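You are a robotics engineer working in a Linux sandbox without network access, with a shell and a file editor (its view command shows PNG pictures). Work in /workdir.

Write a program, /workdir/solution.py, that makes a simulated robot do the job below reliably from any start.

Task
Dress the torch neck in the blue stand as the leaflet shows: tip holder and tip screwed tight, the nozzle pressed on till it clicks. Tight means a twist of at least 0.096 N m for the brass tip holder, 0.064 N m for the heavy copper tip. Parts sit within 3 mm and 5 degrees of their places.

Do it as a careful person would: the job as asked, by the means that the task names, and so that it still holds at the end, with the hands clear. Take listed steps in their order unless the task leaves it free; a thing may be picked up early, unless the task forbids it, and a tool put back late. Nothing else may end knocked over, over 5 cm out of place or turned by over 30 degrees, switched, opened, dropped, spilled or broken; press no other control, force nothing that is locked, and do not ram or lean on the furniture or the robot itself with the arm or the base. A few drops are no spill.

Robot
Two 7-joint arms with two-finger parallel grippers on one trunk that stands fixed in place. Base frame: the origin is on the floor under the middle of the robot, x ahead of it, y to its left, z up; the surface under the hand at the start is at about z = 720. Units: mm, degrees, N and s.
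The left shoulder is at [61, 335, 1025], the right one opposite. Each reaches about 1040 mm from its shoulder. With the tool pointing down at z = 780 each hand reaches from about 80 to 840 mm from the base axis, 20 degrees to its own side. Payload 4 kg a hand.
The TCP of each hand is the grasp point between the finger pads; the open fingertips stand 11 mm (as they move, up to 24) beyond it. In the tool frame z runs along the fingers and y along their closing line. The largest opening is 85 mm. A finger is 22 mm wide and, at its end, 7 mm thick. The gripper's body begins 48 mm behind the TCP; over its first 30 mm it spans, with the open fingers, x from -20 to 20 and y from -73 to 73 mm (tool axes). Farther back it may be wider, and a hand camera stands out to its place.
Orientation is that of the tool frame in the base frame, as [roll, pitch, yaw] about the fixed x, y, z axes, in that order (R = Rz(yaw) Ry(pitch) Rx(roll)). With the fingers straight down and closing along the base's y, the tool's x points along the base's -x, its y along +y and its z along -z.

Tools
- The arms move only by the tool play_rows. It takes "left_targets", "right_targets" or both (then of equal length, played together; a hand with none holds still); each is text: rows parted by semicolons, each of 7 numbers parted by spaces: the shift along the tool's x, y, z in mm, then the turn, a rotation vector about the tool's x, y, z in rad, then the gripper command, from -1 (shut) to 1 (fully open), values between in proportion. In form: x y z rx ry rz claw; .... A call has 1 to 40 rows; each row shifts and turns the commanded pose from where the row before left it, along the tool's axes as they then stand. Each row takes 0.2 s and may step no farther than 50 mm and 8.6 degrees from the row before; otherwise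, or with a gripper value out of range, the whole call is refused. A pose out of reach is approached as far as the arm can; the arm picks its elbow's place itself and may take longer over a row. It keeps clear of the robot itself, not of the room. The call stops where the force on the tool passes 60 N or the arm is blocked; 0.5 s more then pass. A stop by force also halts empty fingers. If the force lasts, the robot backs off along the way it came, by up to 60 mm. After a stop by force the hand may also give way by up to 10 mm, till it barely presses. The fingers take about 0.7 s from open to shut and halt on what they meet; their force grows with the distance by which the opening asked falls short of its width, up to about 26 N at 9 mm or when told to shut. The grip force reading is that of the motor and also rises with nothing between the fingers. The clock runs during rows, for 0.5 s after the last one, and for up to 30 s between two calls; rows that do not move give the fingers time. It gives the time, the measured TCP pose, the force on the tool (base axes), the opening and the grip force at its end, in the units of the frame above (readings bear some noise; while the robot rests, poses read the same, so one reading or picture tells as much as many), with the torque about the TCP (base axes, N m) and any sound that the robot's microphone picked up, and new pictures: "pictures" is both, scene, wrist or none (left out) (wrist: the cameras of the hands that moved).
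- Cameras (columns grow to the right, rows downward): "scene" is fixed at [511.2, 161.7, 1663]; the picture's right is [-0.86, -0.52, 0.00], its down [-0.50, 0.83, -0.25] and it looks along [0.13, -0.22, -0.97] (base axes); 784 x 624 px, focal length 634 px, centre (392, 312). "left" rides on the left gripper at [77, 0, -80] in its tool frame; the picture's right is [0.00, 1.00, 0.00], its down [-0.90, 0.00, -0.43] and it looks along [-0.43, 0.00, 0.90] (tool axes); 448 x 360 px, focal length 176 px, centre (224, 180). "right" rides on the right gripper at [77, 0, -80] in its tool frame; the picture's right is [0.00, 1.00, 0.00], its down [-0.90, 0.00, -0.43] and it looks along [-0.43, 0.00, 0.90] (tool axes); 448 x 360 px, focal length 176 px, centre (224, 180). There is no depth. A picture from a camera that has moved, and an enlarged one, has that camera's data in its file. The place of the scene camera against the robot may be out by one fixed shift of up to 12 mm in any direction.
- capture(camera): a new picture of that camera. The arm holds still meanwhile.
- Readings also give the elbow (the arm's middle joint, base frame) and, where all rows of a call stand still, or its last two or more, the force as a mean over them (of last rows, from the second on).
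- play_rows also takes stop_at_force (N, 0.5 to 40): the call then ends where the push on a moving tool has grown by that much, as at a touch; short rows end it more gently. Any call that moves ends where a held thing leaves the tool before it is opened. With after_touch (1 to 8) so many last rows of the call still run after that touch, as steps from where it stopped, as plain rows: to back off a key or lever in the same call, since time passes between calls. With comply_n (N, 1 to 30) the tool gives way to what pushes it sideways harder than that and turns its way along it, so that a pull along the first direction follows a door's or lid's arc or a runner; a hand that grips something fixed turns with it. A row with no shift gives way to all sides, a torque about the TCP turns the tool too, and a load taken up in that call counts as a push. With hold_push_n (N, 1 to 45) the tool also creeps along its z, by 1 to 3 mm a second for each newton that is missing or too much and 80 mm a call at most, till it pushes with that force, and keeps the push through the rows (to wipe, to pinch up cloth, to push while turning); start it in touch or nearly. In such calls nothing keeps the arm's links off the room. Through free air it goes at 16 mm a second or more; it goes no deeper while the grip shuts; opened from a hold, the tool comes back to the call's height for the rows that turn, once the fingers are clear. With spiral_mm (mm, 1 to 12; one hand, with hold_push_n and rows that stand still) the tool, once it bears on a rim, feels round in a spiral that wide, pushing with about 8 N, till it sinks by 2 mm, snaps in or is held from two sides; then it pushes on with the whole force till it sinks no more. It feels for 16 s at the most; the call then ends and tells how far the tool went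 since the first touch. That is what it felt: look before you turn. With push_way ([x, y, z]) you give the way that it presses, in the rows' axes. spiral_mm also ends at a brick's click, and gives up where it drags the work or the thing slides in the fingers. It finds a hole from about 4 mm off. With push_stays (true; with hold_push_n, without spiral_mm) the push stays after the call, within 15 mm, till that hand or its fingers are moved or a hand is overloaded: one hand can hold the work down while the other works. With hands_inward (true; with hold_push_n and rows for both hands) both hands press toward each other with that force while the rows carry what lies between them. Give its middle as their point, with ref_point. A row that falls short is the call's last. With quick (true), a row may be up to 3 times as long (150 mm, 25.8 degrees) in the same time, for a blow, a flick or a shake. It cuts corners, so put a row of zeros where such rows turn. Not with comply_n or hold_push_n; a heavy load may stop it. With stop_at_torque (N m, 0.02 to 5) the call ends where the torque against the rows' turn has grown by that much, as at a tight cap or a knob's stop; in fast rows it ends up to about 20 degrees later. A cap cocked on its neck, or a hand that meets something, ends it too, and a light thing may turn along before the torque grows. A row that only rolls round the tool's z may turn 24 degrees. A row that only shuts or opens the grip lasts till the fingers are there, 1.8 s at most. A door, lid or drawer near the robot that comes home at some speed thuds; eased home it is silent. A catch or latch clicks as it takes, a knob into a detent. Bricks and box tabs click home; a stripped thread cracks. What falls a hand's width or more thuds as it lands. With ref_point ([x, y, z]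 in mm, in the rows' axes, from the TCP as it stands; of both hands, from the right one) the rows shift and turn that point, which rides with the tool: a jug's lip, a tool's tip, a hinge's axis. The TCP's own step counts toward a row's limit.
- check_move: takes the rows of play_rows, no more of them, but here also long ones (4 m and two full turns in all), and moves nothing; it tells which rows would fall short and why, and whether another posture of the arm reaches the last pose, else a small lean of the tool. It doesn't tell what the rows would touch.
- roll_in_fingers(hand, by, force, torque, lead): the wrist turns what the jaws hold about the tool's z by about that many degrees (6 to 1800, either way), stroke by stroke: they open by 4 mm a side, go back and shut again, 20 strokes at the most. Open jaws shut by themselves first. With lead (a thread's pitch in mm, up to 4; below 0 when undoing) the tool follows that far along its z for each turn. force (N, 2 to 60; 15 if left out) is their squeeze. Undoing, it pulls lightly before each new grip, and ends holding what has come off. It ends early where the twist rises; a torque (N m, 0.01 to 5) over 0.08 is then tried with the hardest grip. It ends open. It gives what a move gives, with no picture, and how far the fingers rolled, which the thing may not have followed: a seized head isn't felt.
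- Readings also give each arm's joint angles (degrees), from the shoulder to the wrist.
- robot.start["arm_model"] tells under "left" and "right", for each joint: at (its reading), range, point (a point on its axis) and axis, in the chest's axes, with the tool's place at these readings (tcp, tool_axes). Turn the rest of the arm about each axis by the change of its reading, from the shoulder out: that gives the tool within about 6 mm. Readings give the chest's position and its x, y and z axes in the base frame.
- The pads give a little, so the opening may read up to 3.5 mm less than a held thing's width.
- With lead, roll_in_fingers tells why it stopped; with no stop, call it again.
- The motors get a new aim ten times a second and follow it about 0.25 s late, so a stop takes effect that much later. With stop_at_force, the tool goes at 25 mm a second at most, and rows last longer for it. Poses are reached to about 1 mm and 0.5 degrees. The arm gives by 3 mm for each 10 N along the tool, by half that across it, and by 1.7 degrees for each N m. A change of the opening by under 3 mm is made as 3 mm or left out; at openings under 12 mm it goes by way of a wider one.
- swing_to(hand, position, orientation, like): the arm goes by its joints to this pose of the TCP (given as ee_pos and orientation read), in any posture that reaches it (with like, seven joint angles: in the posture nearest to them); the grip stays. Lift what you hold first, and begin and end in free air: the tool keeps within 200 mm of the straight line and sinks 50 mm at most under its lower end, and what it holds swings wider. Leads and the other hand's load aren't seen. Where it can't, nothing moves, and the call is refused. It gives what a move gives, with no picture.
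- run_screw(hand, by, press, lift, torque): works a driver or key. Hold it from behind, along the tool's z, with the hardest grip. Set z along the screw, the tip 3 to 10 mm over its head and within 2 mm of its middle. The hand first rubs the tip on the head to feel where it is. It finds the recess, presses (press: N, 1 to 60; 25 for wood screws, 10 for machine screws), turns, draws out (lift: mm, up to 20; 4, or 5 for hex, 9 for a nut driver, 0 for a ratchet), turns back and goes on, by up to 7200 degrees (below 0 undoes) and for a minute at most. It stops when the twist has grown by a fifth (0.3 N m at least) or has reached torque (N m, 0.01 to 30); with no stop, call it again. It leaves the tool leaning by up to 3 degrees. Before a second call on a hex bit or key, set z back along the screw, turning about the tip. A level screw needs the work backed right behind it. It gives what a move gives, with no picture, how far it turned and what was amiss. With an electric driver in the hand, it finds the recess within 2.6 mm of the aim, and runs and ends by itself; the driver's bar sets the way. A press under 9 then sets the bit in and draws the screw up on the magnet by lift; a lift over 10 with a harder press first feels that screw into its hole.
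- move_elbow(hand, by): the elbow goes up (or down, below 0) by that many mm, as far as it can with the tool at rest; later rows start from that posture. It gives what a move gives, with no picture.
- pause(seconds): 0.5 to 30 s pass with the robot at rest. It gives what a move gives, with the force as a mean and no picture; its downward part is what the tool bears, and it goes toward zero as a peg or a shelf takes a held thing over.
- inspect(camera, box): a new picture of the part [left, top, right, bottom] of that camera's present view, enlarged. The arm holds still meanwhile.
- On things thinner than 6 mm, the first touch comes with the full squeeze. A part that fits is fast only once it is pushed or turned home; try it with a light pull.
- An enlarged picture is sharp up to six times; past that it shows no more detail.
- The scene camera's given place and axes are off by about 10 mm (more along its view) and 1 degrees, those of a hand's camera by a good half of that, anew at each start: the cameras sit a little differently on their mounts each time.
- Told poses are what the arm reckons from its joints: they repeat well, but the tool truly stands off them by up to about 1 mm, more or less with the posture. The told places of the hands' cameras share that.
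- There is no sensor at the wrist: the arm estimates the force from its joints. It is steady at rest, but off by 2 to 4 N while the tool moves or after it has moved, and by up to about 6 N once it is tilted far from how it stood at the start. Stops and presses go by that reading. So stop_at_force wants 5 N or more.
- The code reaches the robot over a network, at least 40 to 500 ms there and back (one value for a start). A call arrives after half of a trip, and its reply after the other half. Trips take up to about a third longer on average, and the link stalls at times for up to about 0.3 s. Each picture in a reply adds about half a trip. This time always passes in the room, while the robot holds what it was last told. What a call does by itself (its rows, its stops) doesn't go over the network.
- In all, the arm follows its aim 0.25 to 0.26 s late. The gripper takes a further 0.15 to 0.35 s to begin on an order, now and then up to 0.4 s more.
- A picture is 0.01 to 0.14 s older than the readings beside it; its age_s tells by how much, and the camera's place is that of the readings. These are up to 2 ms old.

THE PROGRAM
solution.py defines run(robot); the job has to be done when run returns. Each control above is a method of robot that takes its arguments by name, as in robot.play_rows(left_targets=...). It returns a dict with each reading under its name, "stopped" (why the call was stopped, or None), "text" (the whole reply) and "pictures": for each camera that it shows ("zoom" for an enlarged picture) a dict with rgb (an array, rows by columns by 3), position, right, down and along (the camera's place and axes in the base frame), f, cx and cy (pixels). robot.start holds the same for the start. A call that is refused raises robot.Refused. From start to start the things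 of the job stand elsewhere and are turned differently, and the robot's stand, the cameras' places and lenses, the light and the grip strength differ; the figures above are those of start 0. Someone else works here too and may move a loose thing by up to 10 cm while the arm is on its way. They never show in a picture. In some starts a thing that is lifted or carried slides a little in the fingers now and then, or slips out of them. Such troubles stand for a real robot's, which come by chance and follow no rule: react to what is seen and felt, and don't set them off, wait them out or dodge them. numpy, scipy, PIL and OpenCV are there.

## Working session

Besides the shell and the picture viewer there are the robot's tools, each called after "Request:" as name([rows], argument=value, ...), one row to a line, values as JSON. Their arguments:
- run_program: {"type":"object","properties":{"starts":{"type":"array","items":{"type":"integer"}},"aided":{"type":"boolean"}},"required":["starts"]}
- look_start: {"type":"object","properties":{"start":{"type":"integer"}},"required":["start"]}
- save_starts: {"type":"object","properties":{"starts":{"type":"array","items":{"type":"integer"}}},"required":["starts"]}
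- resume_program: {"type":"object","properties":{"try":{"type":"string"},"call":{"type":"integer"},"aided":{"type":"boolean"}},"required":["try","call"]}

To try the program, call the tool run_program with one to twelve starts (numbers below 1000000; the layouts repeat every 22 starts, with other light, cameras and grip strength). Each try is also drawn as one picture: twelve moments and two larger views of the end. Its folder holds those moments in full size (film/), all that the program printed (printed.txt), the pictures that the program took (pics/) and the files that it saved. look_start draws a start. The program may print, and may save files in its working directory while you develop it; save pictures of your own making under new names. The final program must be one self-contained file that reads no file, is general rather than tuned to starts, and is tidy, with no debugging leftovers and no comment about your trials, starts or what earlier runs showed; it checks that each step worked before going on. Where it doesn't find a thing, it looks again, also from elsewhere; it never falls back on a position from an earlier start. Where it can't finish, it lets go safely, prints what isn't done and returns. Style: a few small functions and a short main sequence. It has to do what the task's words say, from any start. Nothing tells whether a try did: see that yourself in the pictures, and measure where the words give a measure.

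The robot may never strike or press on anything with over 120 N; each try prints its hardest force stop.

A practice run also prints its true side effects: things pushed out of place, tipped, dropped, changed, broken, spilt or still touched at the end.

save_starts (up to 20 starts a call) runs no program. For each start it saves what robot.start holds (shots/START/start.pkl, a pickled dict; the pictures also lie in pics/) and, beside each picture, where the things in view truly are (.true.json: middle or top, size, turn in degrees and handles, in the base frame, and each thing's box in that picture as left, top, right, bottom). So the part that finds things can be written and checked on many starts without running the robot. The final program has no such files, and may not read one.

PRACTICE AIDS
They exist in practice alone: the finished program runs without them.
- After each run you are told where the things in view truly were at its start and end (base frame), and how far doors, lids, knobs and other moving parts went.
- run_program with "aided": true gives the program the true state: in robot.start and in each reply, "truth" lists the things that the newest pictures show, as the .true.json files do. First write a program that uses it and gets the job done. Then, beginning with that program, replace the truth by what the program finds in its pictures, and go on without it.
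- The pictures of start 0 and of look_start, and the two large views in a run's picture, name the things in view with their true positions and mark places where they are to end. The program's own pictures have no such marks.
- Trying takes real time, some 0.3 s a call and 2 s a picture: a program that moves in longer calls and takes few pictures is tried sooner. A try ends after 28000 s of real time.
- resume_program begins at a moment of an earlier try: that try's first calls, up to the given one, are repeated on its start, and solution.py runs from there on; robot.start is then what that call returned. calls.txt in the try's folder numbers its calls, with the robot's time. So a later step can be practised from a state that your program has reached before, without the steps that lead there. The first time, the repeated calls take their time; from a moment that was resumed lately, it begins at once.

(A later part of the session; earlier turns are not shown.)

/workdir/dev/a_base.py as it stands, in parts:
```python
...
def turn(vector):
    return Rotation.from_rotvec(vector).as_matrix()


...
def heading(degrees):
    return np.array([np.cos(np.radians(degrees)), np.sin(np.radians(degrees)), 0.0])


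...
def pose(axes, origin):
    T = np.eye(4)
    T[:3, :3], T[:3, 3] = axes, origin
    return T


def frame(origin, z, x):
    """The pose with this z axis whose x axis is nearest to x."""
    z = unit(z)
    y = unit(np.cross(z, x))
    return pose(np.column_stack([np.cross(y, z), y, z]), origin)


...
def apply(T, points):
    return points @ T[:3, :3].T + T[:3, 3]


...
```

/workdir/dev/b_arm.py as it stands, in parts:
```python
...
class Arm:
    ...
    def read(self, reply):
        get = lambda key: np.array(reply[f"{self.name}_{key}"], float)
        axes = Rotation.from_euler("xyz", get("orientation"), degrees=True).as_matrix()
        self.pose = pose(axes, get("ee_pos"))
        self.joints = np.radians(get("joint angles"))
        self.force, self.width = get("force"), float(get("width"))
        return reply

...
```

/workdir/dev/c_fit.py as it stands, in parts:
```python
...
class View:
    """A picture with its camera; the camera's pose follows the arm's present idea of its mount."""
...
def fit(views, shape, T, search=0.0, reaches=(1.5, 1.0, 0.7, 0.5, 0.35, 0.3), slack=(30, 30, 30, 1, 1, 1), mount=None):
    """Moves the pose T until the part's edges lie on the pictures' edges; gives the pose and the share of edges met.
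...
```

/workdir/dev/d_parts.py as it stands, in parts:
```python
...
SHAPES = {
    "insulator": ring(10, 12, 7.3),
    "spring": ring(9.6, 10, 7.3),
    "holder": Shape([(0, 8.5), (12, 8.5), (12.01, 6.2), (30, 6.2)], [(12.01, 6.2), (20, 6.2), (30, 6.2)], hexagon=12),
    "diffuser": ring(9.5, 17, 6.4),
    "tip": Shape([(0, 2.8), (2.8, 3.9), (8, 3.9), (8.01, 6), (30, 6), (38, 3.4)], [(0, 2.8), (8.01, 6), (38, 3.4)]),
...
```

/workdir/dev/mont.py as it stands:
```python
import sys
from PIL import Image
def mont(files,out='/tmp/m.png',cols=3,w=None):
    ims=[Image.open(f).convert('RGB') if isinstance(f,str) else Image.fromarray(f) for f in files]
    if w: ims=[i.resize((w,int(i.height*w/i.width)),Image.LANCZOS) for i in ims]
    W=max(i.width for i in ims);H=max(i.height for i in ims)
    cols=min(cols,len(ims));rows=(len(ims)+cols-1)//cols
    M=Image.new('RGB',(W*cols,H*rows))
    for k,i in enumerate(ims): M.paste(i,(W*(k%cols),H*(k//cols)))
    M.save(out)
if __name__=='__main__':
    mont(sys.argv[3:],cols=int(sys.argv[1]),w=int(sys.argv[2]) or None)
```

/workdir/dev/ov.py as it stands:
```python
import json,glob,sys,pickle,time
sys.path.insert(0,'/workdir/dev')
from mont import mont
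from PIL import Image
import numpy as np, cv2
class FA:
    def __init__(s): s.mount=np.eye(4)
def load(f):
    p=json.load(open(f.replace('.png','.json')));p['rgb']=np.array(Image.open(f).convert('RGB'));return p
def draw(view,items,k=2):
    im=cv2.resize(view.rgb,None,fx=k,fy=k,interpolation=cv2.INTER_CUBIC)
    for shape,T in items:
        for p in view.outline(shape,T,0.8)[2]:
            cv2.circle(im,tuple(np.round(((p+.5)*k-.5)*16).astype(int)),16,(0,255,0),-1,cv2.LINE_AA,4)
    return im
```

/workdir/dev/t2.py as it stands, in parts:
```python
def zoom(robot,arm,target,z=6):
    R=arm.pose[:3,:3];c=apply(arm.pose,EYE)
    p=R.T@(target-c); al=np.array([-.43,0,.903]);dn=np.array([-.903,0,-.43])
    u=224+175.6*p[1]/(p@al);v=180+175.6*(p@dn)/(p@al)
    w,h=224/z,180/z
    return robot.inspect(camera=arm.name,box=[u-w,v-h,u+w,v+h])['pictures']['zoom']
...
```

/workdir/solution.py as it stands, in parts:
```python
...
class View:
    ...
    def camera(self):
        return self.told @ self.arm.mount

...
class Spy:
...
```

View /tmp/m.png

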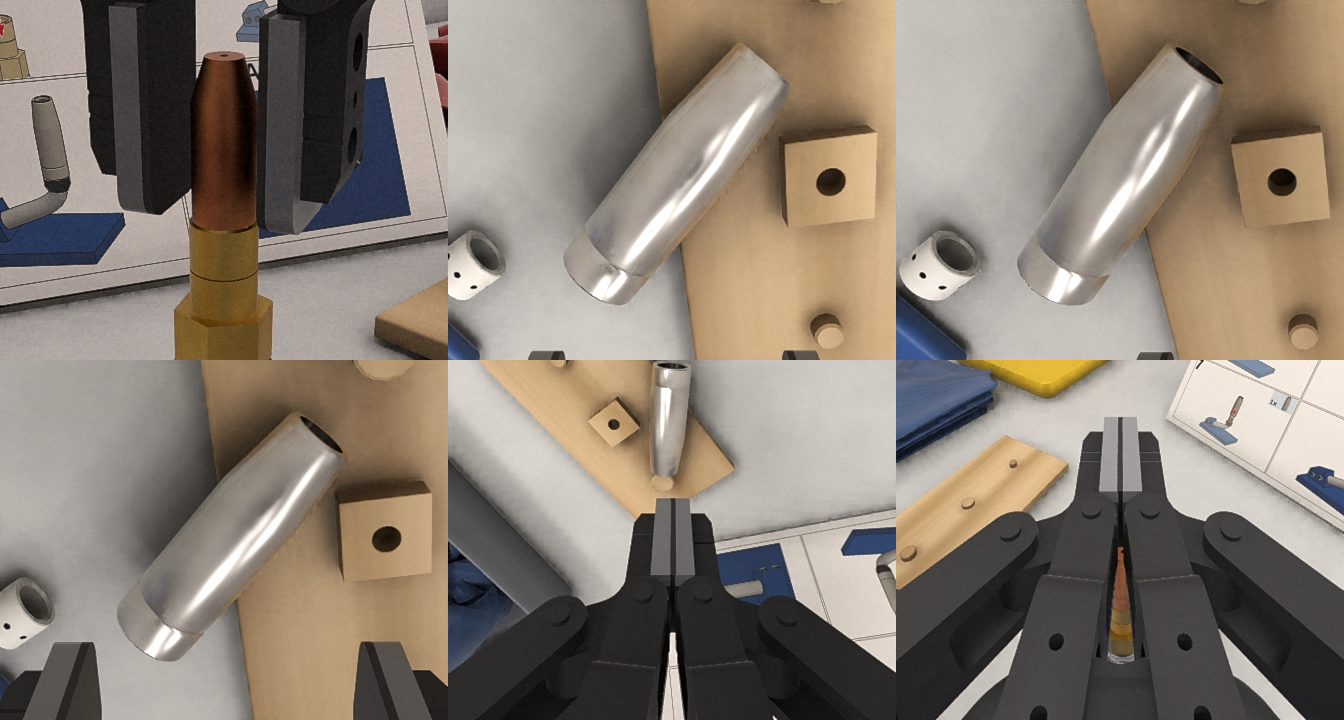

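```bash
cd /workdir; cat > /tmp/n.py <<'E'
exec(''.join(open(f'/workdir/dev/{n}.py').read() for n in ['a_base','b_arm','c_fit','d_parts','ov']))
R=FA();R.mount=pose(turn(np.radians([-0.35,-0.21,-0.18])),[0.44,-4.24,-2.87])
fs=sorted(glob.glob('/workdir/runs/020_start0/pics/*zoom.png'))[1:4]
views=[View(load(f),R) for f in fs]
c=np.array([667,-236,745.]);d=heading(-30)
T,q=fit(views,SHAPES['nozzle'],frame(c-d*42,d,Z),search=3);print(T.round(2),q,apply(T,Z*42))
mont([draw(v,[(SHAPES['nozzle'],T)],2) for v in views],cols=2)
E
python3 /tmp/n.py
```

```text
[[-2.0000e-02 -5.1000e-01  8.6000e-01  6.3389e+02]
 [ 5.0000e-02 -8.6000e-01 -5.1000e-01 -2.1267e+02]
 [ 1.0000e+00  3.0000e-02  4.0000e-02  7.4428e+02]
 [ 0.0000e+00  0.0000e+00  0.0000e+00  1.0000e+00]] 0.26915054461554194 [ 669.91798983 -234.18497221  746.04569509]
```

View /tmp/m.png

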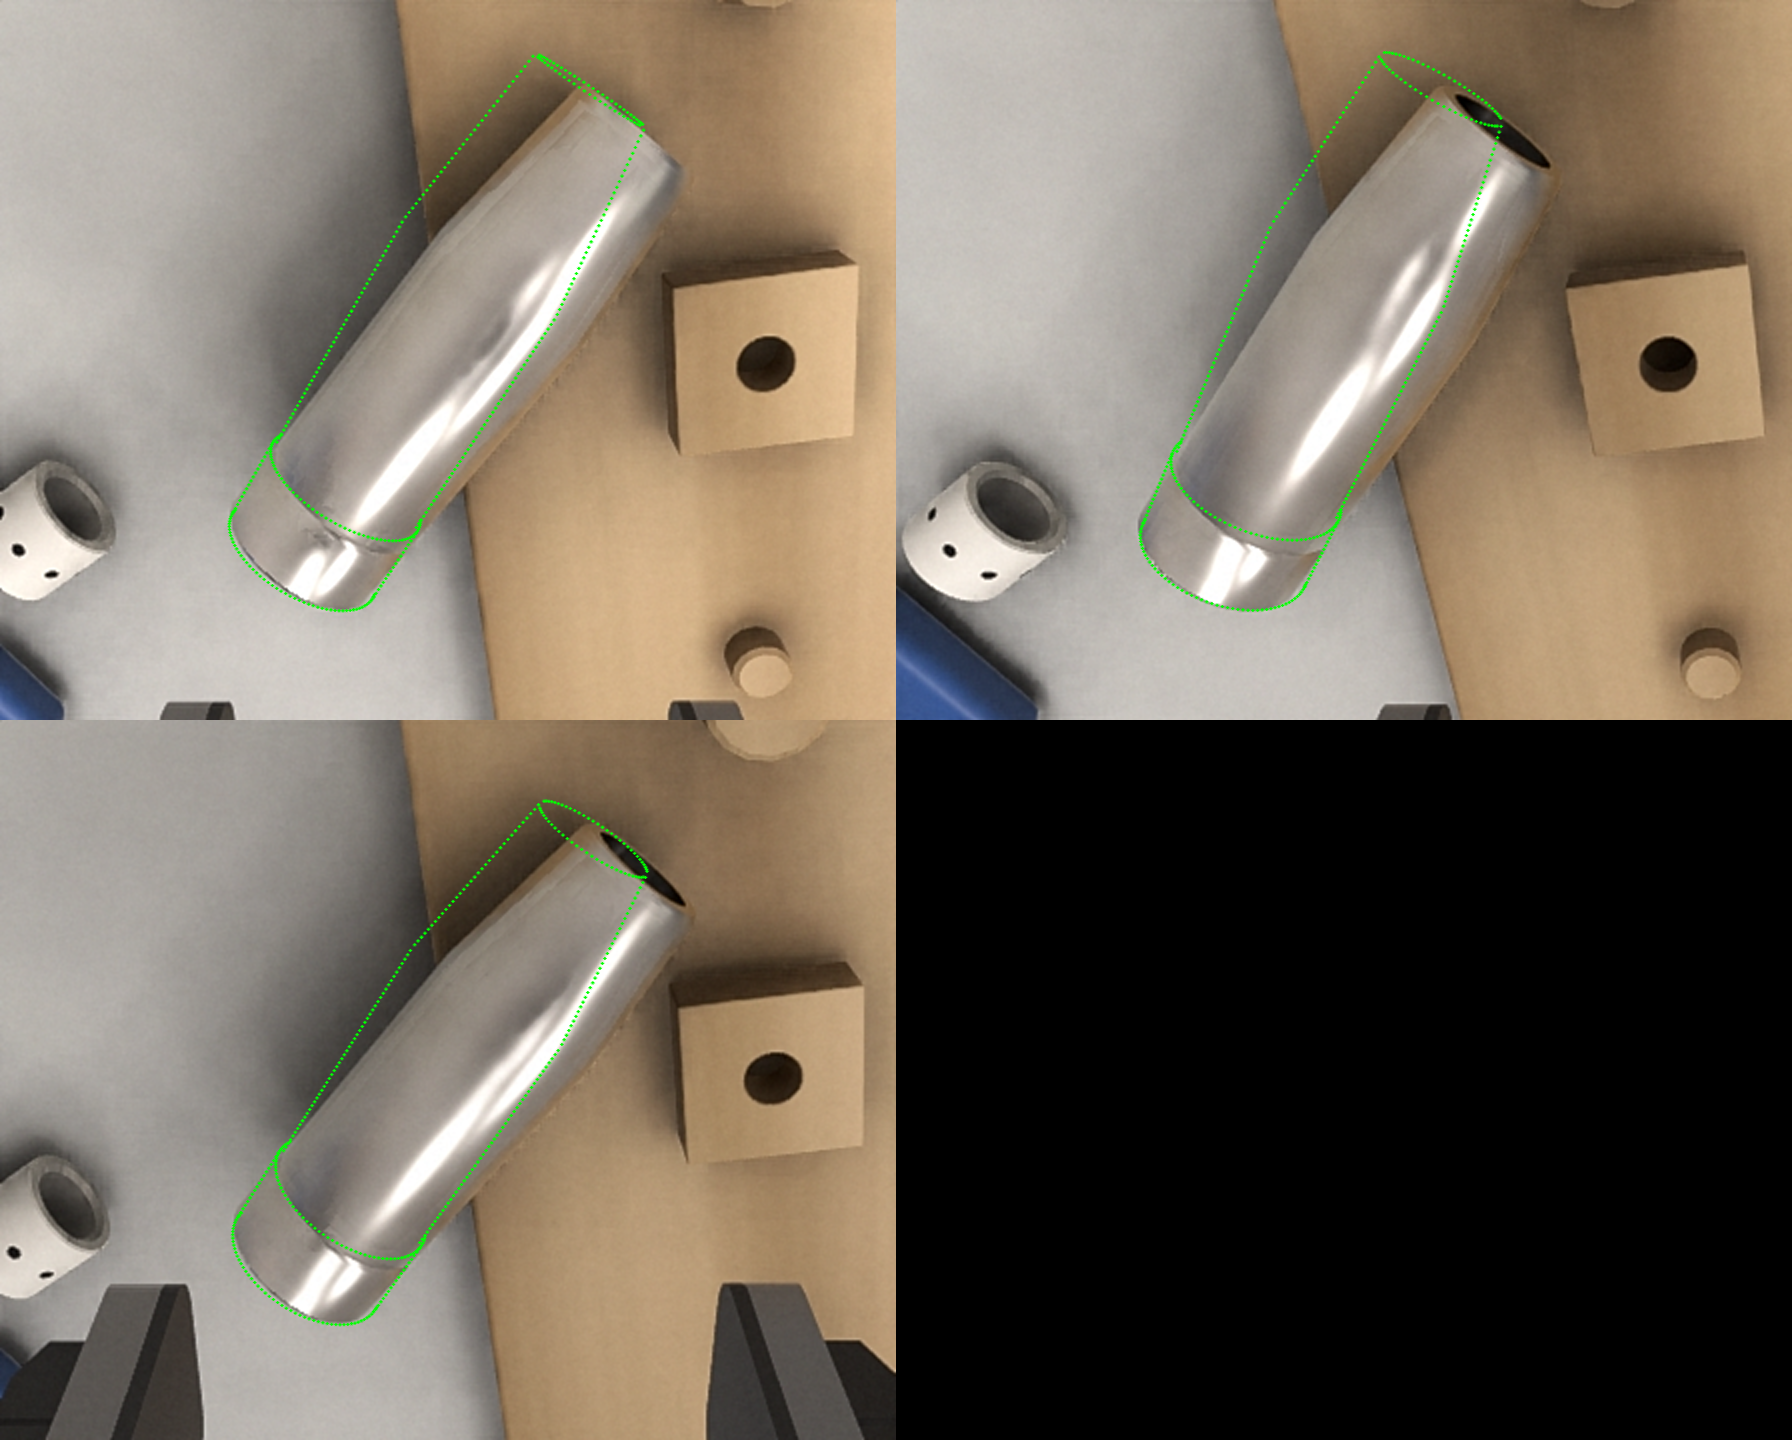

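```bash
cd /workdir; sed -i 's/heading(-30)/heading(-37)/; s/mont(\[draw(v,\[(SHAPES\[.nozzle.\],T)\],2) for v in views\],cols=2)/mont([draw(v,[(SHAPES["nozzle"],T)],2)[:,200:760] for v in views],cols=3)/' /tmp/n.py; python3 /tmp/n.py; python3 - <<'E'
import pickle,json,glob
for s in [0,1,2,3,4,5,6,7,8,9,10,11,22,27,30,33,49,52]:
    st=pickle.load(open(f'/workdir/shots/{s}/start.pkl','rb'))
    th={}
    for c in ['scene','left','right']:
        for t in json.load(open(f'/workdir/shots/{s}/pics/000_{c}.true.json'))['things']:
            if 'size' in t: th.setdefault(t['name'],t)
    lf=[t for n,t in th.items() if 'leaflet' in n]
    print(s,[round(v) for v in st['left_joint angles']],[round(v) for v in st['left_ee_pos']],[round(v) for v in st['right_joint angles']],[round(v) for v in st['right_ee_pos']],st['chest position'],[(t['centre'],t['yaw'],t['size'],t['tilt']) for t in lf] if s<12 else '')
E
cat dev/t3.py
```

```text
[[ 6.0000e-02 -6.1000e-01  7.9000e-01  6.3384e+02]
 [ 4.0000e-02 -7.9000e-01 -6.1000e-01 -2.1197e+02]
 [ 1.0000e+00  7.0000e-02 -2.0000e-02  7.4659e+02]
 [ 0.0000e+00  0.0000e+00  0.0000e+00  1.0000e+00]] 0.38276365447714034 [ 666.9996282  -237.73313873  745.73015722]
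0 [6, 20, -31, 82, 10, 81, 142] [443, 126, 1064] [-22, 33, -61, 84, 29, 80, 139] [499, -216, 1018] [-0.1, -0.1, 1024.8] []
1 [-5, 15, -37, 87, 9, 80, 148] [425, 175, 1071] [30, 35, 53, 81, -28, 78, -156] [561, -331, 988] [0.1, 0.0, 1024.7] []
2 [30, 34, 64, 86, -31, 80, -144] [527, 393, 1001] [9, 23, -32, 82, 12, 78, 139] [448, -104, 1041] [-0.1, 0.0, 1024.7] []
3 [-36, 31, -70, 90, 29, 80, 144] [470, 274, 1025] [-3, 20, -41, 84, 13, 81, 142] [437, -144, 1068] [0.0, 0.1, 1024.9] []
4 [-30, 27, -60, 89, 24, 78, 149] [474, 266, 1028] [-9, 33, -46, 82, 24, 75, 142] [514, -177, 996] [0.1, 0.2, 1024.7] []
5 [-38, 27, -68, 89, 26, 81, 148] [463, 284, 1044] [-15, 24, 27, 78, -11, 80, -138] [462, -582, 1046] [0.1, 0.0, 1024.7] []
6 [29, 28, 47, 86, -21, 74, -160] [529, 337, 995] [5, 35, -36, 73, 20, 78, 140] [531, -117, 1001] [-0.2, -0.0, 1024.7] []
7 [-3, 19, -21, 80, 7, 83, 162] [488, 239, 1074] [-19, 34, -57, 86, 29, 75, 139] [502, -210, 993] [0.0, 0.1, 1024.8] []
8 [133, -48, 80, 96, 47, 93, 126] [460, 290, 1022] [13, 36, -26, 71, 15, 77, 142] [536, -87, 988] [0.2, 0.1, 1024.8] []
9 [-29, 41, -74, 90, 40, 80, 131] [492, 232, 984] [-10, 31, -47, 78, 22, 80, 143] [512, -182, 1028] [0.1, -0.0, 1024.7] []
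10 [12, 21, -28, 78, 10, 83, 141] [448, 105, 1073] [-31, 33, -60, 82, 29, 82, 150] [517, -294, 1028] [0.0, -0.1, 1024.7] []
11 [-5, 31, -40, 79, 20, 77, 144] [516, 171, 1011] [-52, 25, -3, 86, 1, 69, -131] [366, -690, 985] [0.1, 0.0, 1024.8] []
22 [-4, 33, -41, 81, 22, 74, 142] [519, 160, 988] [-25, 32, -60, 89, 28, 76, 142] [490, -237, 1003] [-0.1, -0.0, 1024.8] 
27 [119, -41, 76, 96, 40, 94, 136] [424, 340, 1064] [2, 22, -38, 85, 13, 78, 140] [442, -128, 1041] [-0.1, -0.0, 1024.7] 
30 [-34, 30, -52, 93, 25, 70, 157] [493, 331, 976] [2, 34, -39, 72, 21, 81, 141] [529, -125, 1015] [0.1, 0.1, 1024.8] 
33 [7, 20, -31, 80, 10, 83, 143] [443, 125, 1075] [-29, 29, -64, 82, 26, 85, 145] [483, -250, 1060] [-0.0, -0.0, 1024.9] 
49 [33, 37, 66, 88, -34, 78, -144] [533, 373, 977] [0, 34, -40, 75, 21, 78, 141] [525, -136, 1008] [0.1, 0.0, 1024.8] 
52 [36, 29, 66, 82, -26, 85, -151] [512, 363, 1054] [-3, 33, -41, 79, 22, 76, 142] [521, -154, 996] [-0.1, -0.1, 1024.8] 
def leaning(out, lean, side=0):
    return unit(-Z+out*np.tan(np.radians(lean))+np.cross(Z,out)*np.tan(np.radians(side)))
def run(robot):
    robot=Spy(robot)
    L,R=Arm(robot,'left'),Arm(robot,'right')
    log={'survey':[],'left':[],'right':[],'fingers':[]}
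    def keep(key,v,extra=None): log[key].append(dict(rgb=v.rgb,position=v.told[:3,3],right=v.told[:3,0],along=v.told[:3,2],f=v.f,cx=v.centre[0]+.5,cy=v.centre[1]+.5,hand=v.arm.name,tool=v.arm.pose,q=v.arm.joints,w=v.arm.width,extra=extra))
    def at(cam):
        T=frame(np.zeros(3),leaning(X,15),X);return shifted(T,cam-T[:3,:3]@EYE)
    for a in (L,R): a.swing(at(np.array([640,340*a.side,1100.])))
    truth={}
    for a in (L,R):
        for y in (340,110):
            a.move(at(np.array([640,y*a.side,1100.])))
            for x in (590,800):
                keep('survey',a.look(np.array([x,y*a.side,730.]),125))
            keep('survey',a.look(np.array([690,y*a.side,730.]),500))
            truth.update({t['name']:t for t in robot.truth})
        a.move(at(np.array([500,450*a.side,1100.])))
    log['truth']=truth
    s=truth['blue torch neck stand'];stud=np.array([*s['centre'][:2],812])+heading(s['yaw'])*30
    if CAL:
      for a in (L,R):
        out=unit((stud-a.pivots[1])*[1,1,0])
        for lean,side,spin,p in [(0,0,0,(0,0,85)),(0,0,90,(0,0,85)),(0,0,180,(0,0,85)),(0,0,270,(0,0,85)),(0,0,0,(70,70,150)),(0,0,90,(70,-70,110)),(0,0,0,(0,0,200)),(0,0,0,(80,0,85)),
              (35,0,0,(0,0,85)),(15,25,0,(0,0,85)),(15,-25,0,(0,0,85)),(35,0,90,(40,0,100))]:
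            for base in (5,15,25,35,45):
                T=frame(np.zeros(3),leaning(out,base),out)
                if a.spare_reach(shifted(T,stud-T[:3,:3]@[0,0,85]))>45: break
            T=frame(np.zeros(3),leaning(out,min(base+lean,65),side),out)@pose(turn(Z*np.radians(spin)),np.zeros(3))
            T=shifted(T,stud-T[:3,:3]@p)
            try: a.swing(T)
            except Exception as e: print(lean,side,spin,p,e);continue
            robot.pause(seconds=.5)
            keep(a.name,a.look(stud,30),(lean,side,spin,p))
        a.swing(at(np.array([500,450*a.side,1100.])))
        for o in (40,14):
            a.grip(o);a.read(robot.pause(seconds=.5))
            keep('fingers',a.look(apply(a.pose,np.array([5,0,5.])),32))
    pickle.dump(log,open('log.pkl','wb'))
CAL=True
```

View /tmp/m.png

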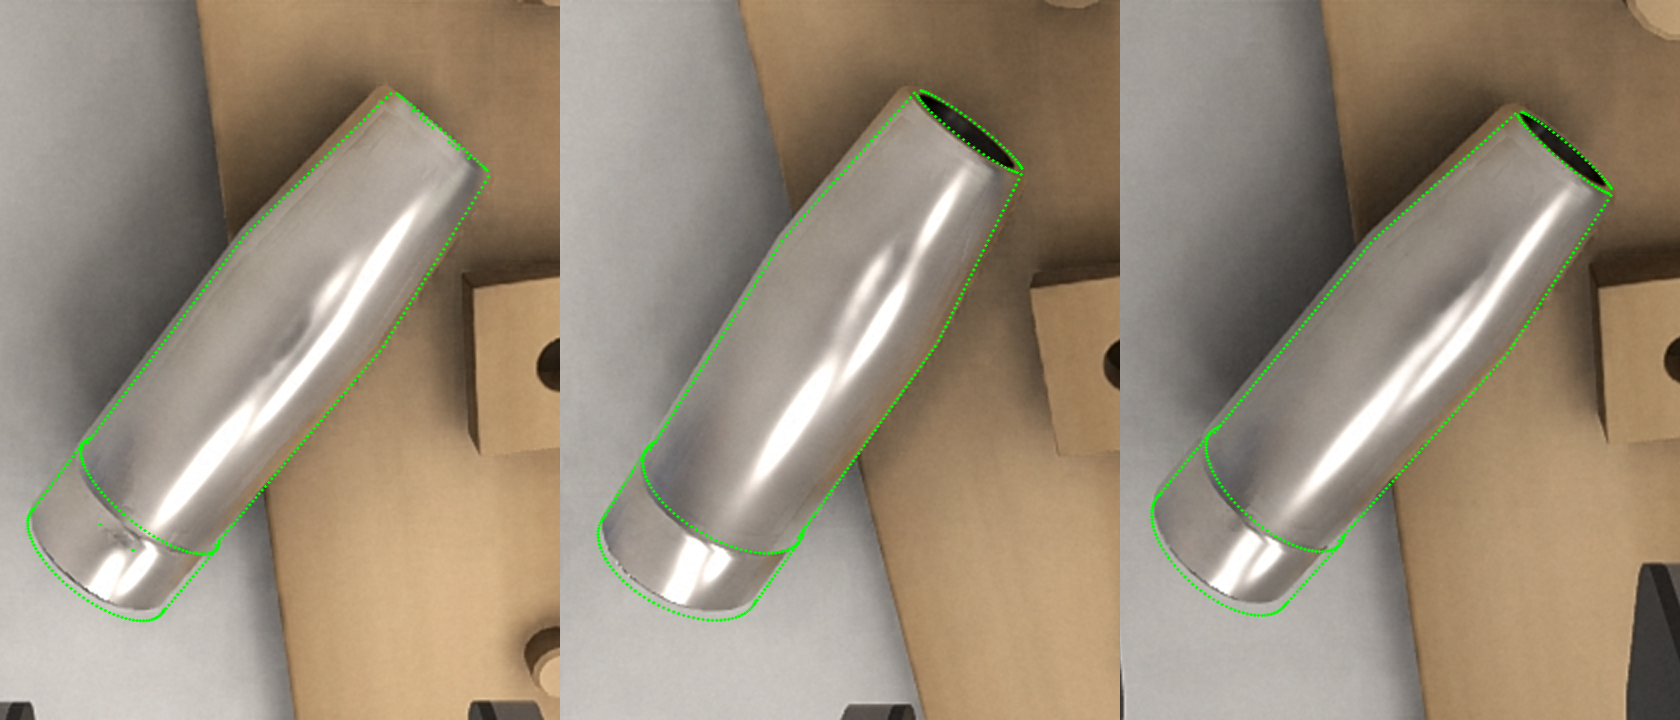

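```bash
cd /workdir; cat > dev/a_base.py <<'E'
import cv2
import numpy as np
from scipy import ndimage
from scipy.spatial.transform import Rotation

X, Y, Z = np.eye(3)
TABLE = 720.0
CLEAR = 885.0                           # above this height a hand passes over everything on the table
ARM, HAND = 735.0, 309.5                # shoulder to wrist, stretched; wrist to TCP
FINGERTIP = 24.0                        # beyond the TCP, at the openings used here
CAMERA = np.array([[0, -0.9025, -0.4307, 77], [1, 0, 0, 0], [0, -0.4307, 0.9025, -80], [0, 0, 0, 1]])


class Trouble(Exception):
    """A step did not work out."""


# ---------------------------------------------------------------- geometry

def unit(v):
    return v / np.linalg.norm(v, axis=-1, keepdims=True)


def turn(vector):
    return Rotation.from_rotvec(vector).as_matrix()


def rotvec(matrix):
    return Rotation.from_matrix(matrix).as_rotvec()


def euler(T):
    """Roll, pitch and yaw in degrees; also where the x axis stands upright."""
    yaw = np.arctan2(T[1, 0], T[0, 0])
    R = turn(-yaw * Z) @ T[:3, :3]
    return np.degrees([np.arctan2(-R[1, 2], R[1, 1]), np.arctan2(-R[2, 0], R[0, 0]), yaw]).tolist()


def heading(degrees):
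    return np.array([np.cos(np.radians(degrees)), np.sin(np.radians(degrees)), 0.0])


def angle(a, b):
    return np.degrees(np.arccos(np.clip(unit(a) @ unit(b), -1, 1)))


def pose(axes, origin):
    T = np.eye(4)
    T[:3, :3], T[:3, 3] = axes, origin
    return T


def spin(axis, degrees):
    return pose(turn(axis * np.radians(degrees)), 0)


def frame(origin, z, x):
    """The pose with this z axis whose x axis is nearest to x."""
    z = unit(z)
    y = unit(np.cross(z, x))
    return pose(np.column_stack([np.cross(y, z), y, z]), origin)


def shifted(T, shift):
    return pose(T[:3, :3], T[:3, 3] + shift)


def apply(T, points):
    return points @ T[:3, :3].T + T[:3, 3]


def line(start, end, step):
    """Poses that lead straight from one pose to another."""
    shift, about = end[:3, 3] - start[:3, 3], rotvec(end[:3, :3] @ start[:3, :3].T)
    count = int(max(np.linalg.norm(shift) / step, np.degrees(np.linalg.norm(about)) / 8)) + 1
    return [pose(turn(about * t) @ start[:3, :3], start[:3, 3] + shift * t) for t in np.arange(1, count + 1) / count]


def block(x, y, z, spacing):
    """Points that fill a box."""
    ranges = [np.linspace(a, b, int((b - a) / spacing) + 2) for a, b in (x, y, z)]
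    return np.stack(np.meshgrid(*ranges), -1).reshape(-1, 3)


def fingers(opening):
    """Points that fill the two fingers, in the tool frame."""
    inner = opening / 2
    one = np.vstack([block((-9, 9), (inner, inner + 7.5), (FINGERTIP - 2, FINGERTIP), 4),
                     block((-11, 11), (inner, inner + 7.5), (0, FINGERTIP - 3), 5),
                     block((-10, 10), (inner + 8, inner + 14), (-12, FINGERTIP - 7), 7),
                     block((-14, 14), (inner, inner + 27), (-40, -14), 10)])
    return np.vstack([one, one * [1, -1, 1]])


BODY = np.vstack([block((-20, 20), (-68, 68), (-85, -42), 15), block((-50, 40), (-40, 40), (-120, -78), 20),
                  block((60, 92), (-16, 16), (-105, -72), 16), block((-46, 70), (-48, 48), (-160, -115), 25),
                  block((-46, 46), (-46, 46), (-HAND, -160), 40)])
E
cat > dev/b_arm.py <<'E'


# ---------------------------------------------------------------- arms

class Arm:
    """One arm: its readings, its kinematics, its moves and its camera."""

    def __init__(self, robot, name):
        self.robot, self.name = robot, name
        self.side = 1 if name == "left" else -1
        model = robot.start["arm_model"][name]
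        chest = np.array(robot.start["chest position"])
        self.zero = np.radians(model["at"])
        self.limits = np.radians(model["range"])
        self.pivots = np.array(model["point"]) + chest
        self.axes = unit(np.array(model["axis"]))
        tool = np.array(model["tool_axes"])
        self.tool = frame(np.array(model["tcp"]) + chest, tool[2], tool[0])
        self.lens = robot.start["pictures"][name]
        self.mount = np.eye(4)          # the camera's true pose in its told one
        self.load = None                # points of the held part, in the tool frame
        self.read(robot.start)
        self.aim, self.opening = self.pose, 85.0

    def read(self, reply):
        get = lambda key: np.array(reply[f"{self.name}_{key}"], float)
        axes = Rotation.from_euler("xyz", get("orientation"), degrees=True).as_matrix()
        self.pose = pose(axes, get("ee_pos"))
        self.joints = np.radians(get("joint angles"))
        self.force, self.width = get("force"), float(get("width"))
        if reply.get("stopped"):
            self.aim = self.pose
        if self.load is not None and (self.width < 6 or "left the tool" in (reply["stopped"] or "")):
            self.load = None
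            raise Trouble("the part slipped out of the fingers")
        return reply

    def forward(self, joints):
        """The tool pose, its Jacobian and the elbow."""
        turns = turn(self.axes * (joints - self.zero)[:, None])
        T, pivots, axes = np.eye(4), [], []
        for R, pivot, axis in zip(turns, self.pivots, self.axes):
            pivots.append(apply(T, pivot))
            axes.append(T[:3, :3] @ axis)
            T = T @ pose(R, pivot - R @ pivot)
        T = T @ self.tool
        return T, np.vstack([np.cross(axes, T[:3, 3] - pivots).T / 300, np.transpose(axes)]), pivots[3]

    def descend(self, target, joints, easing=0):
        """Joint angles for a pose, found from the given ones and clear of the joints' ends, or None."""
        rest, weight = joints.copy(), np.array([1, 1, 2, 0, 0.2, 0.2, 0])
        low, high = (self.limits + np.radians([10, -10])).T
        low[3] = np.radians(18)
        for step in range(easing + 25):
            T, J, _ = self.forward(joints)
            miss = np.r_[(target[:3, 3] - T[:3, 3]) / 300, rotvec(target[:3, :3] @ T[:3, :3].T)]
            if step > easing and np.linalg.norm(miss) < 0.002:
                return joints
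            inverse = J.T @ np.linalg.inv(J @ J.T + 0.0005 * np.eye(6))
            change = inverse @ miss + (np.eye(7) - inverse @ J) @ (weight * (rest - joints)) * 0.3 * (step < easing)
            joints = joints + change / max(1, np.abs(change).max() / 0.4)
            if step < easing:
                joints[6] = (joints[6] + np.pi) % (2 * np.pi) - np.pi
            joints = np.clip(joints, low, high)
        return None

    def outward(self, point):
        """The level direction from the shoulder to a point."""
        return unit((point - self.pivots[1]) * [1, 1, 0])

    def spare_reach(self, target):
        return ARM - np.linalg.norm(apply(target, -HAND * Z) - self.pivots[1])

    def solve(self, target):
        """A posture for a pose with the elbow up and not out to the side, or None."""
        if self.spare_reach(target) < 0:
            return None
        for swivel, wrist in ((0, 70), (-35, 70), (35, 70), (0, -50)):
            joints = np.radians([-15, 50, swivel, 70, 20, wrist, 0])
            T = self.forward(joints)[0]
            joints[6] = -np.arctan2(target[:3, 0] @ T[:3, 1], target[:3, 0] @ T[:3, 0])
            joints = self.descend(target, joints, easing=15)
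            if joints is not None and joints[1] > 0:
                elbow = self.forward(joints)[2]
                if elbow[2] > 1000 and (elbow[0] > 330 or abs(elbow[1]) < 430):
                    return joints
        return None

    def follow(self, poses, **options):
        """Plays one row for each pose; gives the last reply."""
        claw = np.clip(self.opening / 42.5 - 1, -1, 1)
        for first in range(0, len(poses), 40):
            part = poses[first:first + 40]
            steps = [np.linalg.inv(a) @ b for a, b in zip([self.aim] + part, part)]
            text = "; ".join(" ".join(f"{v:.5f}" for v in [*T[:3, 3], *rotvec(T[:3, :3]), claw]) for T in steps)
            self.aim = part[-1]
            reply = self.read(self.robot.play_rows(**{f"{self.name}_targets": text}, pictures="none", **options))
            if reply["stopped"]:
                return reply
            if np.linalg.norm(self.pose[:3, 3] - self.aim[:3, 3]) > 25:
                self.aim = self.pose
                raise Trouble(f"the {self.name} arm fell short")
        return reply

    def move(self, target, step=30.0):
        if np.abs(target - self.aim).max() > 0.001 and self.follow(line(self.aim, target, step))["stopped"]:
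            raise Trouble(f"the {self.name} arm met something")

    def feel(self, target, force, step=4.0):
        """Moves until a touch; tells whether there was one."""
        return bool(self.follow(line(self.aim, target, step), stop_at_force=force)["stopped"])

    def settle(self, target):
        """Moves, then takes up what the joints' friction left over."""
        self.move(target)
        for _ in range(3):
            miss = target[:3, 3] - self.pose[:3, 3]
            if 0.4 < np.linalg.norm(miss) < 3:
                self.move(shifted(self.aim, 0.8 * miss))

    def grip(self, opening):
        if opening:
            self.load = None
        self.opening = opening
        self.follow([self.aim] * 2)

    def hop(self, joints, target=None):
        """One short swing to a posture."""
        target = self.forward(joints)[0] if target is None else target
        self.aim = self.pose
        self.read(self.robot.swing_to(hand=self.name, position=target[:3, 3].tolist(),
                                      orientation=euler(target), like=np.degrees(joints).tolist()))
        if np.linalg.norm(self.pose[:3, 3] - target[:3, 3]) > 10:
            self.aim = self.pose
            raise Trouble(f"the {self.name} arm was held up")
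        self.aim = target

    def cleared(self, T):
        """The pose, lifted clear of everything on the table and drawn back into reach."""
        points = np.vstack([fingers(max(self.opening, self.width)), BODY] + [self.load] * (self.load is not None))
        T = shifted(T, Z * max(0, CLEAR - apply(T, points)[:, 2].min()))
        for _ in range(60):
            if self.spare_reach(T) < 15:
                T = shifted(T, -4 * self.outward(apply(T, -HAND * Z)))
        return T

    def swing(self, target):
        """Rises, and goes over everything on the table to above the target."""
        start, end = self.cleared(self.aim), self.cleared(target)
        last = self.solve(end)
        if last is None:
            raise Trouble(f"the {self.name} arm can't reach {target[:3, 3].round()}")
        self.move(start)
        first = self.joints
        count = int(np.abs((last - first) * [1, 1, 1, 1, 0.7, 1, 0.35]).max() / 0.6) + 1
        for t in np.arange(1, count) / count:
            guess = first + (last - first) * t
            T = self.cleared(pose(self.forward(guess)[0][:3, :3], (start + (end - start) * t)[:3, 3]))
            joints = self.descend(T, guess)
            self.hop(guess if joints is None else joints, T)
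        self.hop(last, end)

    def unfold(self):
        """From any posture into the one that the other moves start from."""
        if self.joints[1] < 0:
            self.read(self.robot.move_elbow(hand=self.name, by=200))
            for shoulder in (self.joints[0], 0):
                self.hop(np.r_[shoulder, 0, shoulder, np.radians([90, 0, 90]), self.joints[6]])
        self.park()

    def park(self):
        self.swing(frame(np.array([480, 400 * self.side, 1000]), -Z, X))

    def zoom(self, box):
        return self.robot.inspect(camera=self.name, box=[float(v) for v in box])["pictures"]["zoom"]

    def look(self, target, half):
        """An enlarged picture that shows about half mm to each side of the target."""
        self.read(self.robot.pause(seconds=0.5))
        local = apply(np.linalg.inv(self.pose @ CAMERA @ self.mount), target)
        size, f = np.array(self.lens["rgb"].shape[1::-1]), self.lens["f"]
        reach = size * np.clip(half * f / local[2] / size[1], 1 / 12, 1 / 2)
        middle = np.clip(local[:2] / local[2] * f + [self.lens["cx"], self.lens["cy"]], reach, size - reach)
        return View(self.zoom([*middle - reach, *middle + reach]), self)

    def panorama(self):
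        """All that the camera sees beyond the fingers, put together from enlarged pictures."""
        self.read(self.robot.pause(seconds=0.5))
        tile = np.tile(self.lens["rgb"].shape[1::-1], 2) / 4
        tiles = [[self.zoom(tile * [c, r, c + 1, r + 1]) for c in range(4)] for r in range(3)]
        return View({**tiles[0][0], "rgb": np.vstack([np.hstack([t["rgb"] for t in row]) for row in tiles])}, self)
E
cat > dev/t5.py <<'E'
def leaning(arm, places, local, lean=15):
    """Tool poses, all turned alike and leaning outward, that bring a point of the tool to each of the places."""
    out = arm.outward(np.mean(places, axis=0))
    for lean in range(lean, 70, 10):
        T = frame(0, -Z, out) @ spin(Y, lean)
        poses = [shifted(T, place - apply(T, local)) for place in places]
        if min(map(arm.spare_reach, poses)) > 35:
            break
    return poses
def run(robot):
    robot=Spy(robot)
    L,R=Arm(robot,'left'),Arm(robot,'right')
    log={'survey':[],'left':[],'right':[],'close':{}}
    def keep(v,extra=None): return dict(rgb=v.rgb,position=v.told[:3,3],right=v.told[:3,0],along=v.told[:3,2],f=v.f,cx=v.centre[0]+.5,cy=v.centre[1]+.5,hand=v.arm.name,tool=v.arm.pose,q=v.arm.joints,w=v.arm.width,extra=extra)
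    for a in (L,R): a.unfold();st('park',a)
    truth={t['name']:t for t in robot.truth}
    def upd(): truth.update({t['name']:t for t in robot.truth})
    for a in (L,R):
        T=frame(0,-Z,X)@spin(Y,15)
        a.swing(shifted(T,np.array([640,200*a.side,1100])-apply(T,CAMERA[:3,3])))
        log['survey'].append(keep(a.panorama()))
        robot.capture(camera=a.name);upd()
        a.park()
    log['truth']=dict(truth)
    s=truth['blue torch neck stand'];stud=np.array([*s['centre'][:2],812])+heading(s['yaw'])*30
    try:
     for a in (L,R):
        base=leaning(a,[stud],Z*85,5)[0]
        for lean,side,roll,p in [(0,0,0,(0,0,85)),(0,0,0,(80,0,85)),(0,0,0,(70,70,150)),(0,0,0,(0,0,200)),(0,0,90,(70,-70,110)),(0,0,90,(0,0,85)),(0,0,-90,(0,0,85)),(0,0,180,(0,0,85)),
              (35,0,90,(40,0,130)),(35,0,0,(0,0,110)),(15,25,0,(0,0,100)),(15,-25,0,(0,0,100))]:
            T=pose(base[:3,:3],stud)@spin(Y,lean)@spin(X,side)@spin(Z,roll)@pose(np.eye(3),-np.array(p))
            try: a.swing(T)
            except Exception as e: print(lean,side,roll,p,e);continue
            log[a.name].append(keep(a.look(stud,30),(lean,side,roll,p)))
        for n,t in list(truth.items()):
            n=n.split()[-1]
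            if n not in SHAPES or (n in ('insulator','spring','holder'))!=(a is L): continue
            c=np.array(truth[t['name']]['centre'])
            mid=np.array([min(c[0],810)-30,c[1],1005])
            out=[]
            for k,T in enumerate(leaning(a,[mid+d for d in ([-60,-60,0],[60,-60,0],[60,60,0],[-60,60,0])],CAMERA[:3,3])):
                a.swing(T) if k==0 else a.move(T)
                out.append((keep(a.look(c,55 if n=='nozzle' else 35)),keep(a.look(c,110))));upd()
            log['close'][n]=(out,truth[t['name']],c)
        a.park()
    finally:
        pickle.dump(log,open('log.pkl','wb'))
E
cat > dev/mk.sh <<'E'
cd /workdir; cat $(for f in "$@"; do echo dev/$f.py; done) > solution.py; python3 -c "import ast;ast.parse(open('solution.py').read())"
E
sh dev/mk.sh a_base b_arm c_fit d_parts dbg t5
cat > /tmp/ik.py <<'E'
exec(open('/workdir/solution.py').read())
class RB: start=pickle.load(open('/workdir/shots/0/start.pkl','rb'))
for n in ('left','right'):
    a=Arm(RB,n)
    for h in range(0,360,30):
        q=a.solve(frame(np.array([600,200*a.side,800]),-Z,heading(h)));print(h,None if q is None else np.degrees(q).round(),end=' | ')
    print()
    T=frame(0,-Z,X)@spin(Y,15);print(T[:3,2])
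E
python3 /tmp/ik.py
```

```text
0 [  9.  48.  -8.  81.   8.  51. -19.] | 30 [  9.  48.  -8.  81.   7.  51. -49.] | 60 [  9.  48.  -7.  81.   7.  51. -79.] | 90 [  10.   48.   -6.   81.    5.   51. -107.] | 120 [   9.   48.   -9.   81.    8.   51. -140.] | 150 [  12.   48.   -2.   81.    2.   51. -165.] | 180 [  9.  48.  -8.  81.   8.  51. 161.] | 210 [  9.  48.  -8.  81.   7.  51. 131.] | 240 [  9.  48.  -7.  81.   7.  51. 101.] | 270 [10. 48. -6. 81.  6. 51. 72.] | 300 [ 9. 48. -9. 81.  8. 51. 40.] | 330 [ 9. 48. -8. 81.  8. 51. 11.] | 
[ 0.25881905  0.         -0.96592583]
0 [  9.  48.  -8.  81.   8.  51. -19.] | 30 [ 9. 48. -8. 81.  8. 51. 11.] | 60 [ 9. 48. -8. 81.  8. 51. 41.] | 90 [ 9. 48. -8. 81.  8. 51. 71.] | 120 [  9.  48.  -8.  81.   8.  51. 101.] | 150 [  9.  48.  -8.  81.   8.  51. 131.] | 180 [  9.  48.  -8.  81.   8.  51. 161.] | 210 [  12.   48.   -2.   81.    2.   51. -165.] | 240 [   9.   48.   -8.   81.    8.   51. -139.] | 270 [   9.   48.   -8.   81.    8.   51. -109.] | 300 [  9.  48.  -8.  81.   8.  51. -79.] | 330 [  9.  48.  -8.  81.   8.  51. -49.] | 
[ 0.25881905  0.         -0.96592583]
```

```bash
cd /workdir; sed -i 's/joints\[6\] = -np.arctan2(target\[:3, 0\] @ T\[:3, 1\], target\[:3, 0\] @ T\[:3, 0\])/joints[6] = np.arctan2(target[:3, 0] @ T[:3, 1], target[:3, 0] @ T[:3, 0]) * self.side/' dev/b_arm.py; sh dev/mk.sh a_base b_arm c_fit d_parts dbg t5
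```

```text
(no output)
```

Request:
run_program(starts=[8,1], aided=true)

```text
start 8: the program ran to its end; ended at 365 s after 256 calls; force stops 0; side effects: none; picture: runs/021_start8/film.png
truly, at the start (base frame, mm): blue torch neck stand middle [734.0, 58.0, 774.0], turned -98.0 degrees; red neck insulator middle [568.0, 216.0, 738.0], turned -65.0 degrees; steel nozzle spring middle [517.0, 212.0, 731.0], turned 49.0 degrees; white gas diffuser middle [631.0, -282.0, 728.0], turned -180.0 degrees; brass tip holder middle [582.0, 288.0, 740.0], turned -161.0 degrees; heavy copper tip middle [727.0, -133.0, 726.0], turned -162.0 degrees; conical nozzle middle [640.0, -132.0, 739.0], turned 140.0 degrees; small spares board middle [655.0, -215.0, 734.0], turned -90.0 degrees; small parts board middle [590.0, 254.0, 729.0], turned -103.0 degrees; folded blue t-shirt middle [677.0, 517.0, 749.0], turned -89.0 degrees; folded blue t-shirt middle [682.0, 522.0, 729.0], turned -91.0 degrees; blue work t-shirt middle [682.0, -442.0, 768.0], its own corners (two of the hem, then the upper outer ends) [[674.0, -348.0, 728.0], [701.0, -453.0, 726.0], [553.0, -362.0, 736.0], [742.0, -373.0, 725.0]], the middle of its top edge [650.0, -553.0, 729.0], 12% lying open
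truly, at the end (base frame, mm): blue torch neck stand middle [734.0, 58.0, 774.0], turned -98.0 degrees; red neck insulator middle [568.0, 216.0, 738.0], turned -65.0 degrees; steel nozzle spring middle [517.0, 212.0, 731.0], turned 49.0 degrees; white gas diffuser middle [631.0, -282.0, 728.0], turned -180.0 degrees; brass tip holder middle [582.0, 288.0, 740.0], turned -161.0 degrees; heavy copper tip middle [727.0, -133.0, 726.0], turned -162.0 degrees; conical nozzle middle [640.0, -132.0, 739.0], turned 140.0 degrees; blue work t-shirt middle [682.0, -442.0, 768.0], its own corners (two of the hem, then the upper outer ends) [[674.0, -348.0, 728.0], [701.0, -453.0, 726.0], [553.0, -362.0, 736.0], [742.0, -373.0, 725.0]], the middle of its top edge [650.0, -553.0, 729.0], 12% lying open; grey laundry tray middle [660.0, -450.0, 750.0], turned 180.0 degrees; small parts board middle [590.0, 254.0, 729.0], turned -103.0 degrees; folded blue t-shirt middle [677.0, 517.0, 749.0], turned -89.0 degrees; folded blue t-shirt middle [682.0, 522.0, 729.0], turned -91.0 degrees; small spares board middle [655.0, -215.0, 734.0], turned -90.0 degrees
park left p [479.9 400.1 999.8] aimerr [-0.1  0.1 -0.2] q [-11.  18.  -2.  93.   0.  68.   9.] F [-1.3 -0.3  0.2] w 85.2 None
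park right p [ 479.7 -400.6 1000. ] aimerr [-0.3 -0.6  0. ] q [-10.  18.  -0.  93.  -0.  69.  10.] F [1.7 0.9 1. ] w 85.2 None
0 0 180 (0, 0, 85) the right arm can't reach [710.  18. 894.]

start 1: the program ran to its end; ended at 340 s after 253 calls; force stops 0; side effects: none; picture: runs/021_start1/film.png
truly, at the start (base frame, mm): blue torch neck stand middle [653.0, -103.0, 774.0], turned -126.0 degrees; red neck insulator middle [684.0, 152.0, 738.0], turned -39.0 degrees; steel nozzle spring middle [708.0, 87.0, 725.0], turned -33.0 degrees; white gas diffuser middle [583.0, -247.0, 728.0], turned 70.0 degrees; brass tip holder middle [824.0, 168.0, 728.0], turned 86.0 degrees; heavy copper tip middle [760.0, -337.0, 738.0], turned 165.0 degrees; conical nozzle middle [726.0, -375.0, 739.0], turned -35.0 degrees; small spares board middle [712.0, -299.0, 734.0], turned -92.0 degrees; blue work t-shirt middle [732.0, -542.0, 768.0], its own corners (two of the hem, then the upper outer ends) [[724.0, -448.0, 728.0], [751.0, -553.0, 726.0], [603.0, -462.0, 736.0], [792.0, -473.0, 725.0]], the middle of its top edge [700.0, -653.0, 729.0], 12% lying open; grey laundry tray middle [710.0, -550.0, 750.0], turned 180.0 degrees; small parts board middle [687.0, 168.0, 729.0], turned -89.0 degrees
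truly, at the end (base frame, mm): blue torch neck stand middle [653.0, -103.0, 774.0], turned -126.0 degrees; red neck insulator middle [684.0, 152.0, 738.0], turned -39.0 degrees; steel nozzle spring middle [708.0, 87.0, 725.0], turned -33.0 degrees; white gas diffuser middle [583.0, -247.0, 728.0], turned 70.0 degrees; brass tip holder middle [824.0, 168.0, 728.0], turned 86.0 degrees; heavy copper tip middle [760.0, -337.0, 738.0], turned 165.0 degrees; conical nozzle middle [726.0, -375.0, 739.0], turned -35.0 degrees; folded blue t-shirt middle [727.0, 417.0, 749.0], turned -89.0 degrees; folded blue t-shirt middle [732.0, 422.0, 729.0], turned -91.0 degrees; blue work t-shirt middle [732.0, -542.0, 768.0], its own corners (two of the hem, then the upper outer ends) [[724.0, -448.0, 728.0], [751.0, -553.0, 726.0], [603.0, -462.0, 736.0], [792.0, -473.0, 725.0]], the middle of its top edge [700.0, -653.0, 729.0], 12% lying open; small spares board middle [712.0, -299.0, 734.0], turned -92.0 degrees; grey laundry tray middle [710.0, -550.0, 750.0], turned 180.0 degrees; small parts board middle [687.0, 168.0, 729.0], turned -89.0 degrees
park left p [ 480.   399.9 1000.1] aimerr [ 0.  -0.1  0.1] q [-10.  18.  -0.  93.   0.  69.  10.] F [-0.5  1.8  3.8] w 85.1 None
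park right p [ 479.8 -400.1 1000. ] aimerr [-0.2 -0.1  0. ] q [-10.  18.  -1.  93.   0.  69.  10.] F [ 1.5 -0.2 -0.2] w 85.1 None
```

```bash
cd /workdir; cat > /tmp/v.py <<'E'
exec(open('/workdir/dev/ov.py').read())
log=pickle.load(open(sys.argv[1]+'/log.pkl','rb'))
mont([v['rgb'] for v in log['survey']],out='/tmp/a.png',cols=2,w=900)
mont([v['rgb'] for n,(o,t,c) in log['close'].items() for v in [o[0][0],o[2][0],o[1][1]]],cols=6,w=300)
E
python3 /tmp/v.py runs/021_start8; cat runs/021_start8/pics/0[0-3]*zoom.json | python3 -c "
import sys,re
s=sys.stdin.read();print(re.findall(r'\"(f|cx|cy)\": ([-\d.]+)',s)[:18])"; ls runs/021_start8/pics | head -5
```

```text
[('f', '702.2'), ('cx', '896.0'), ('cy', '720.0'), ('f', '702.2'), ('cx', '448.0'), ('cy', '720.0'), ('f', '702.2'), ('cx', '0.0'), ('cy', '720.0'), ('f', '702.2'), ('cx', '-448.0'), ('cy', '720.0'), ('f', '702.2'), ('cx', '896.0'), ('cy', '360.0'), ('f', '702.2'), ('cx', '448.0'), ('cy', '360.0')]
000_left.json
000_left.png
000_right.json
000_right.png
000_scene.json
```

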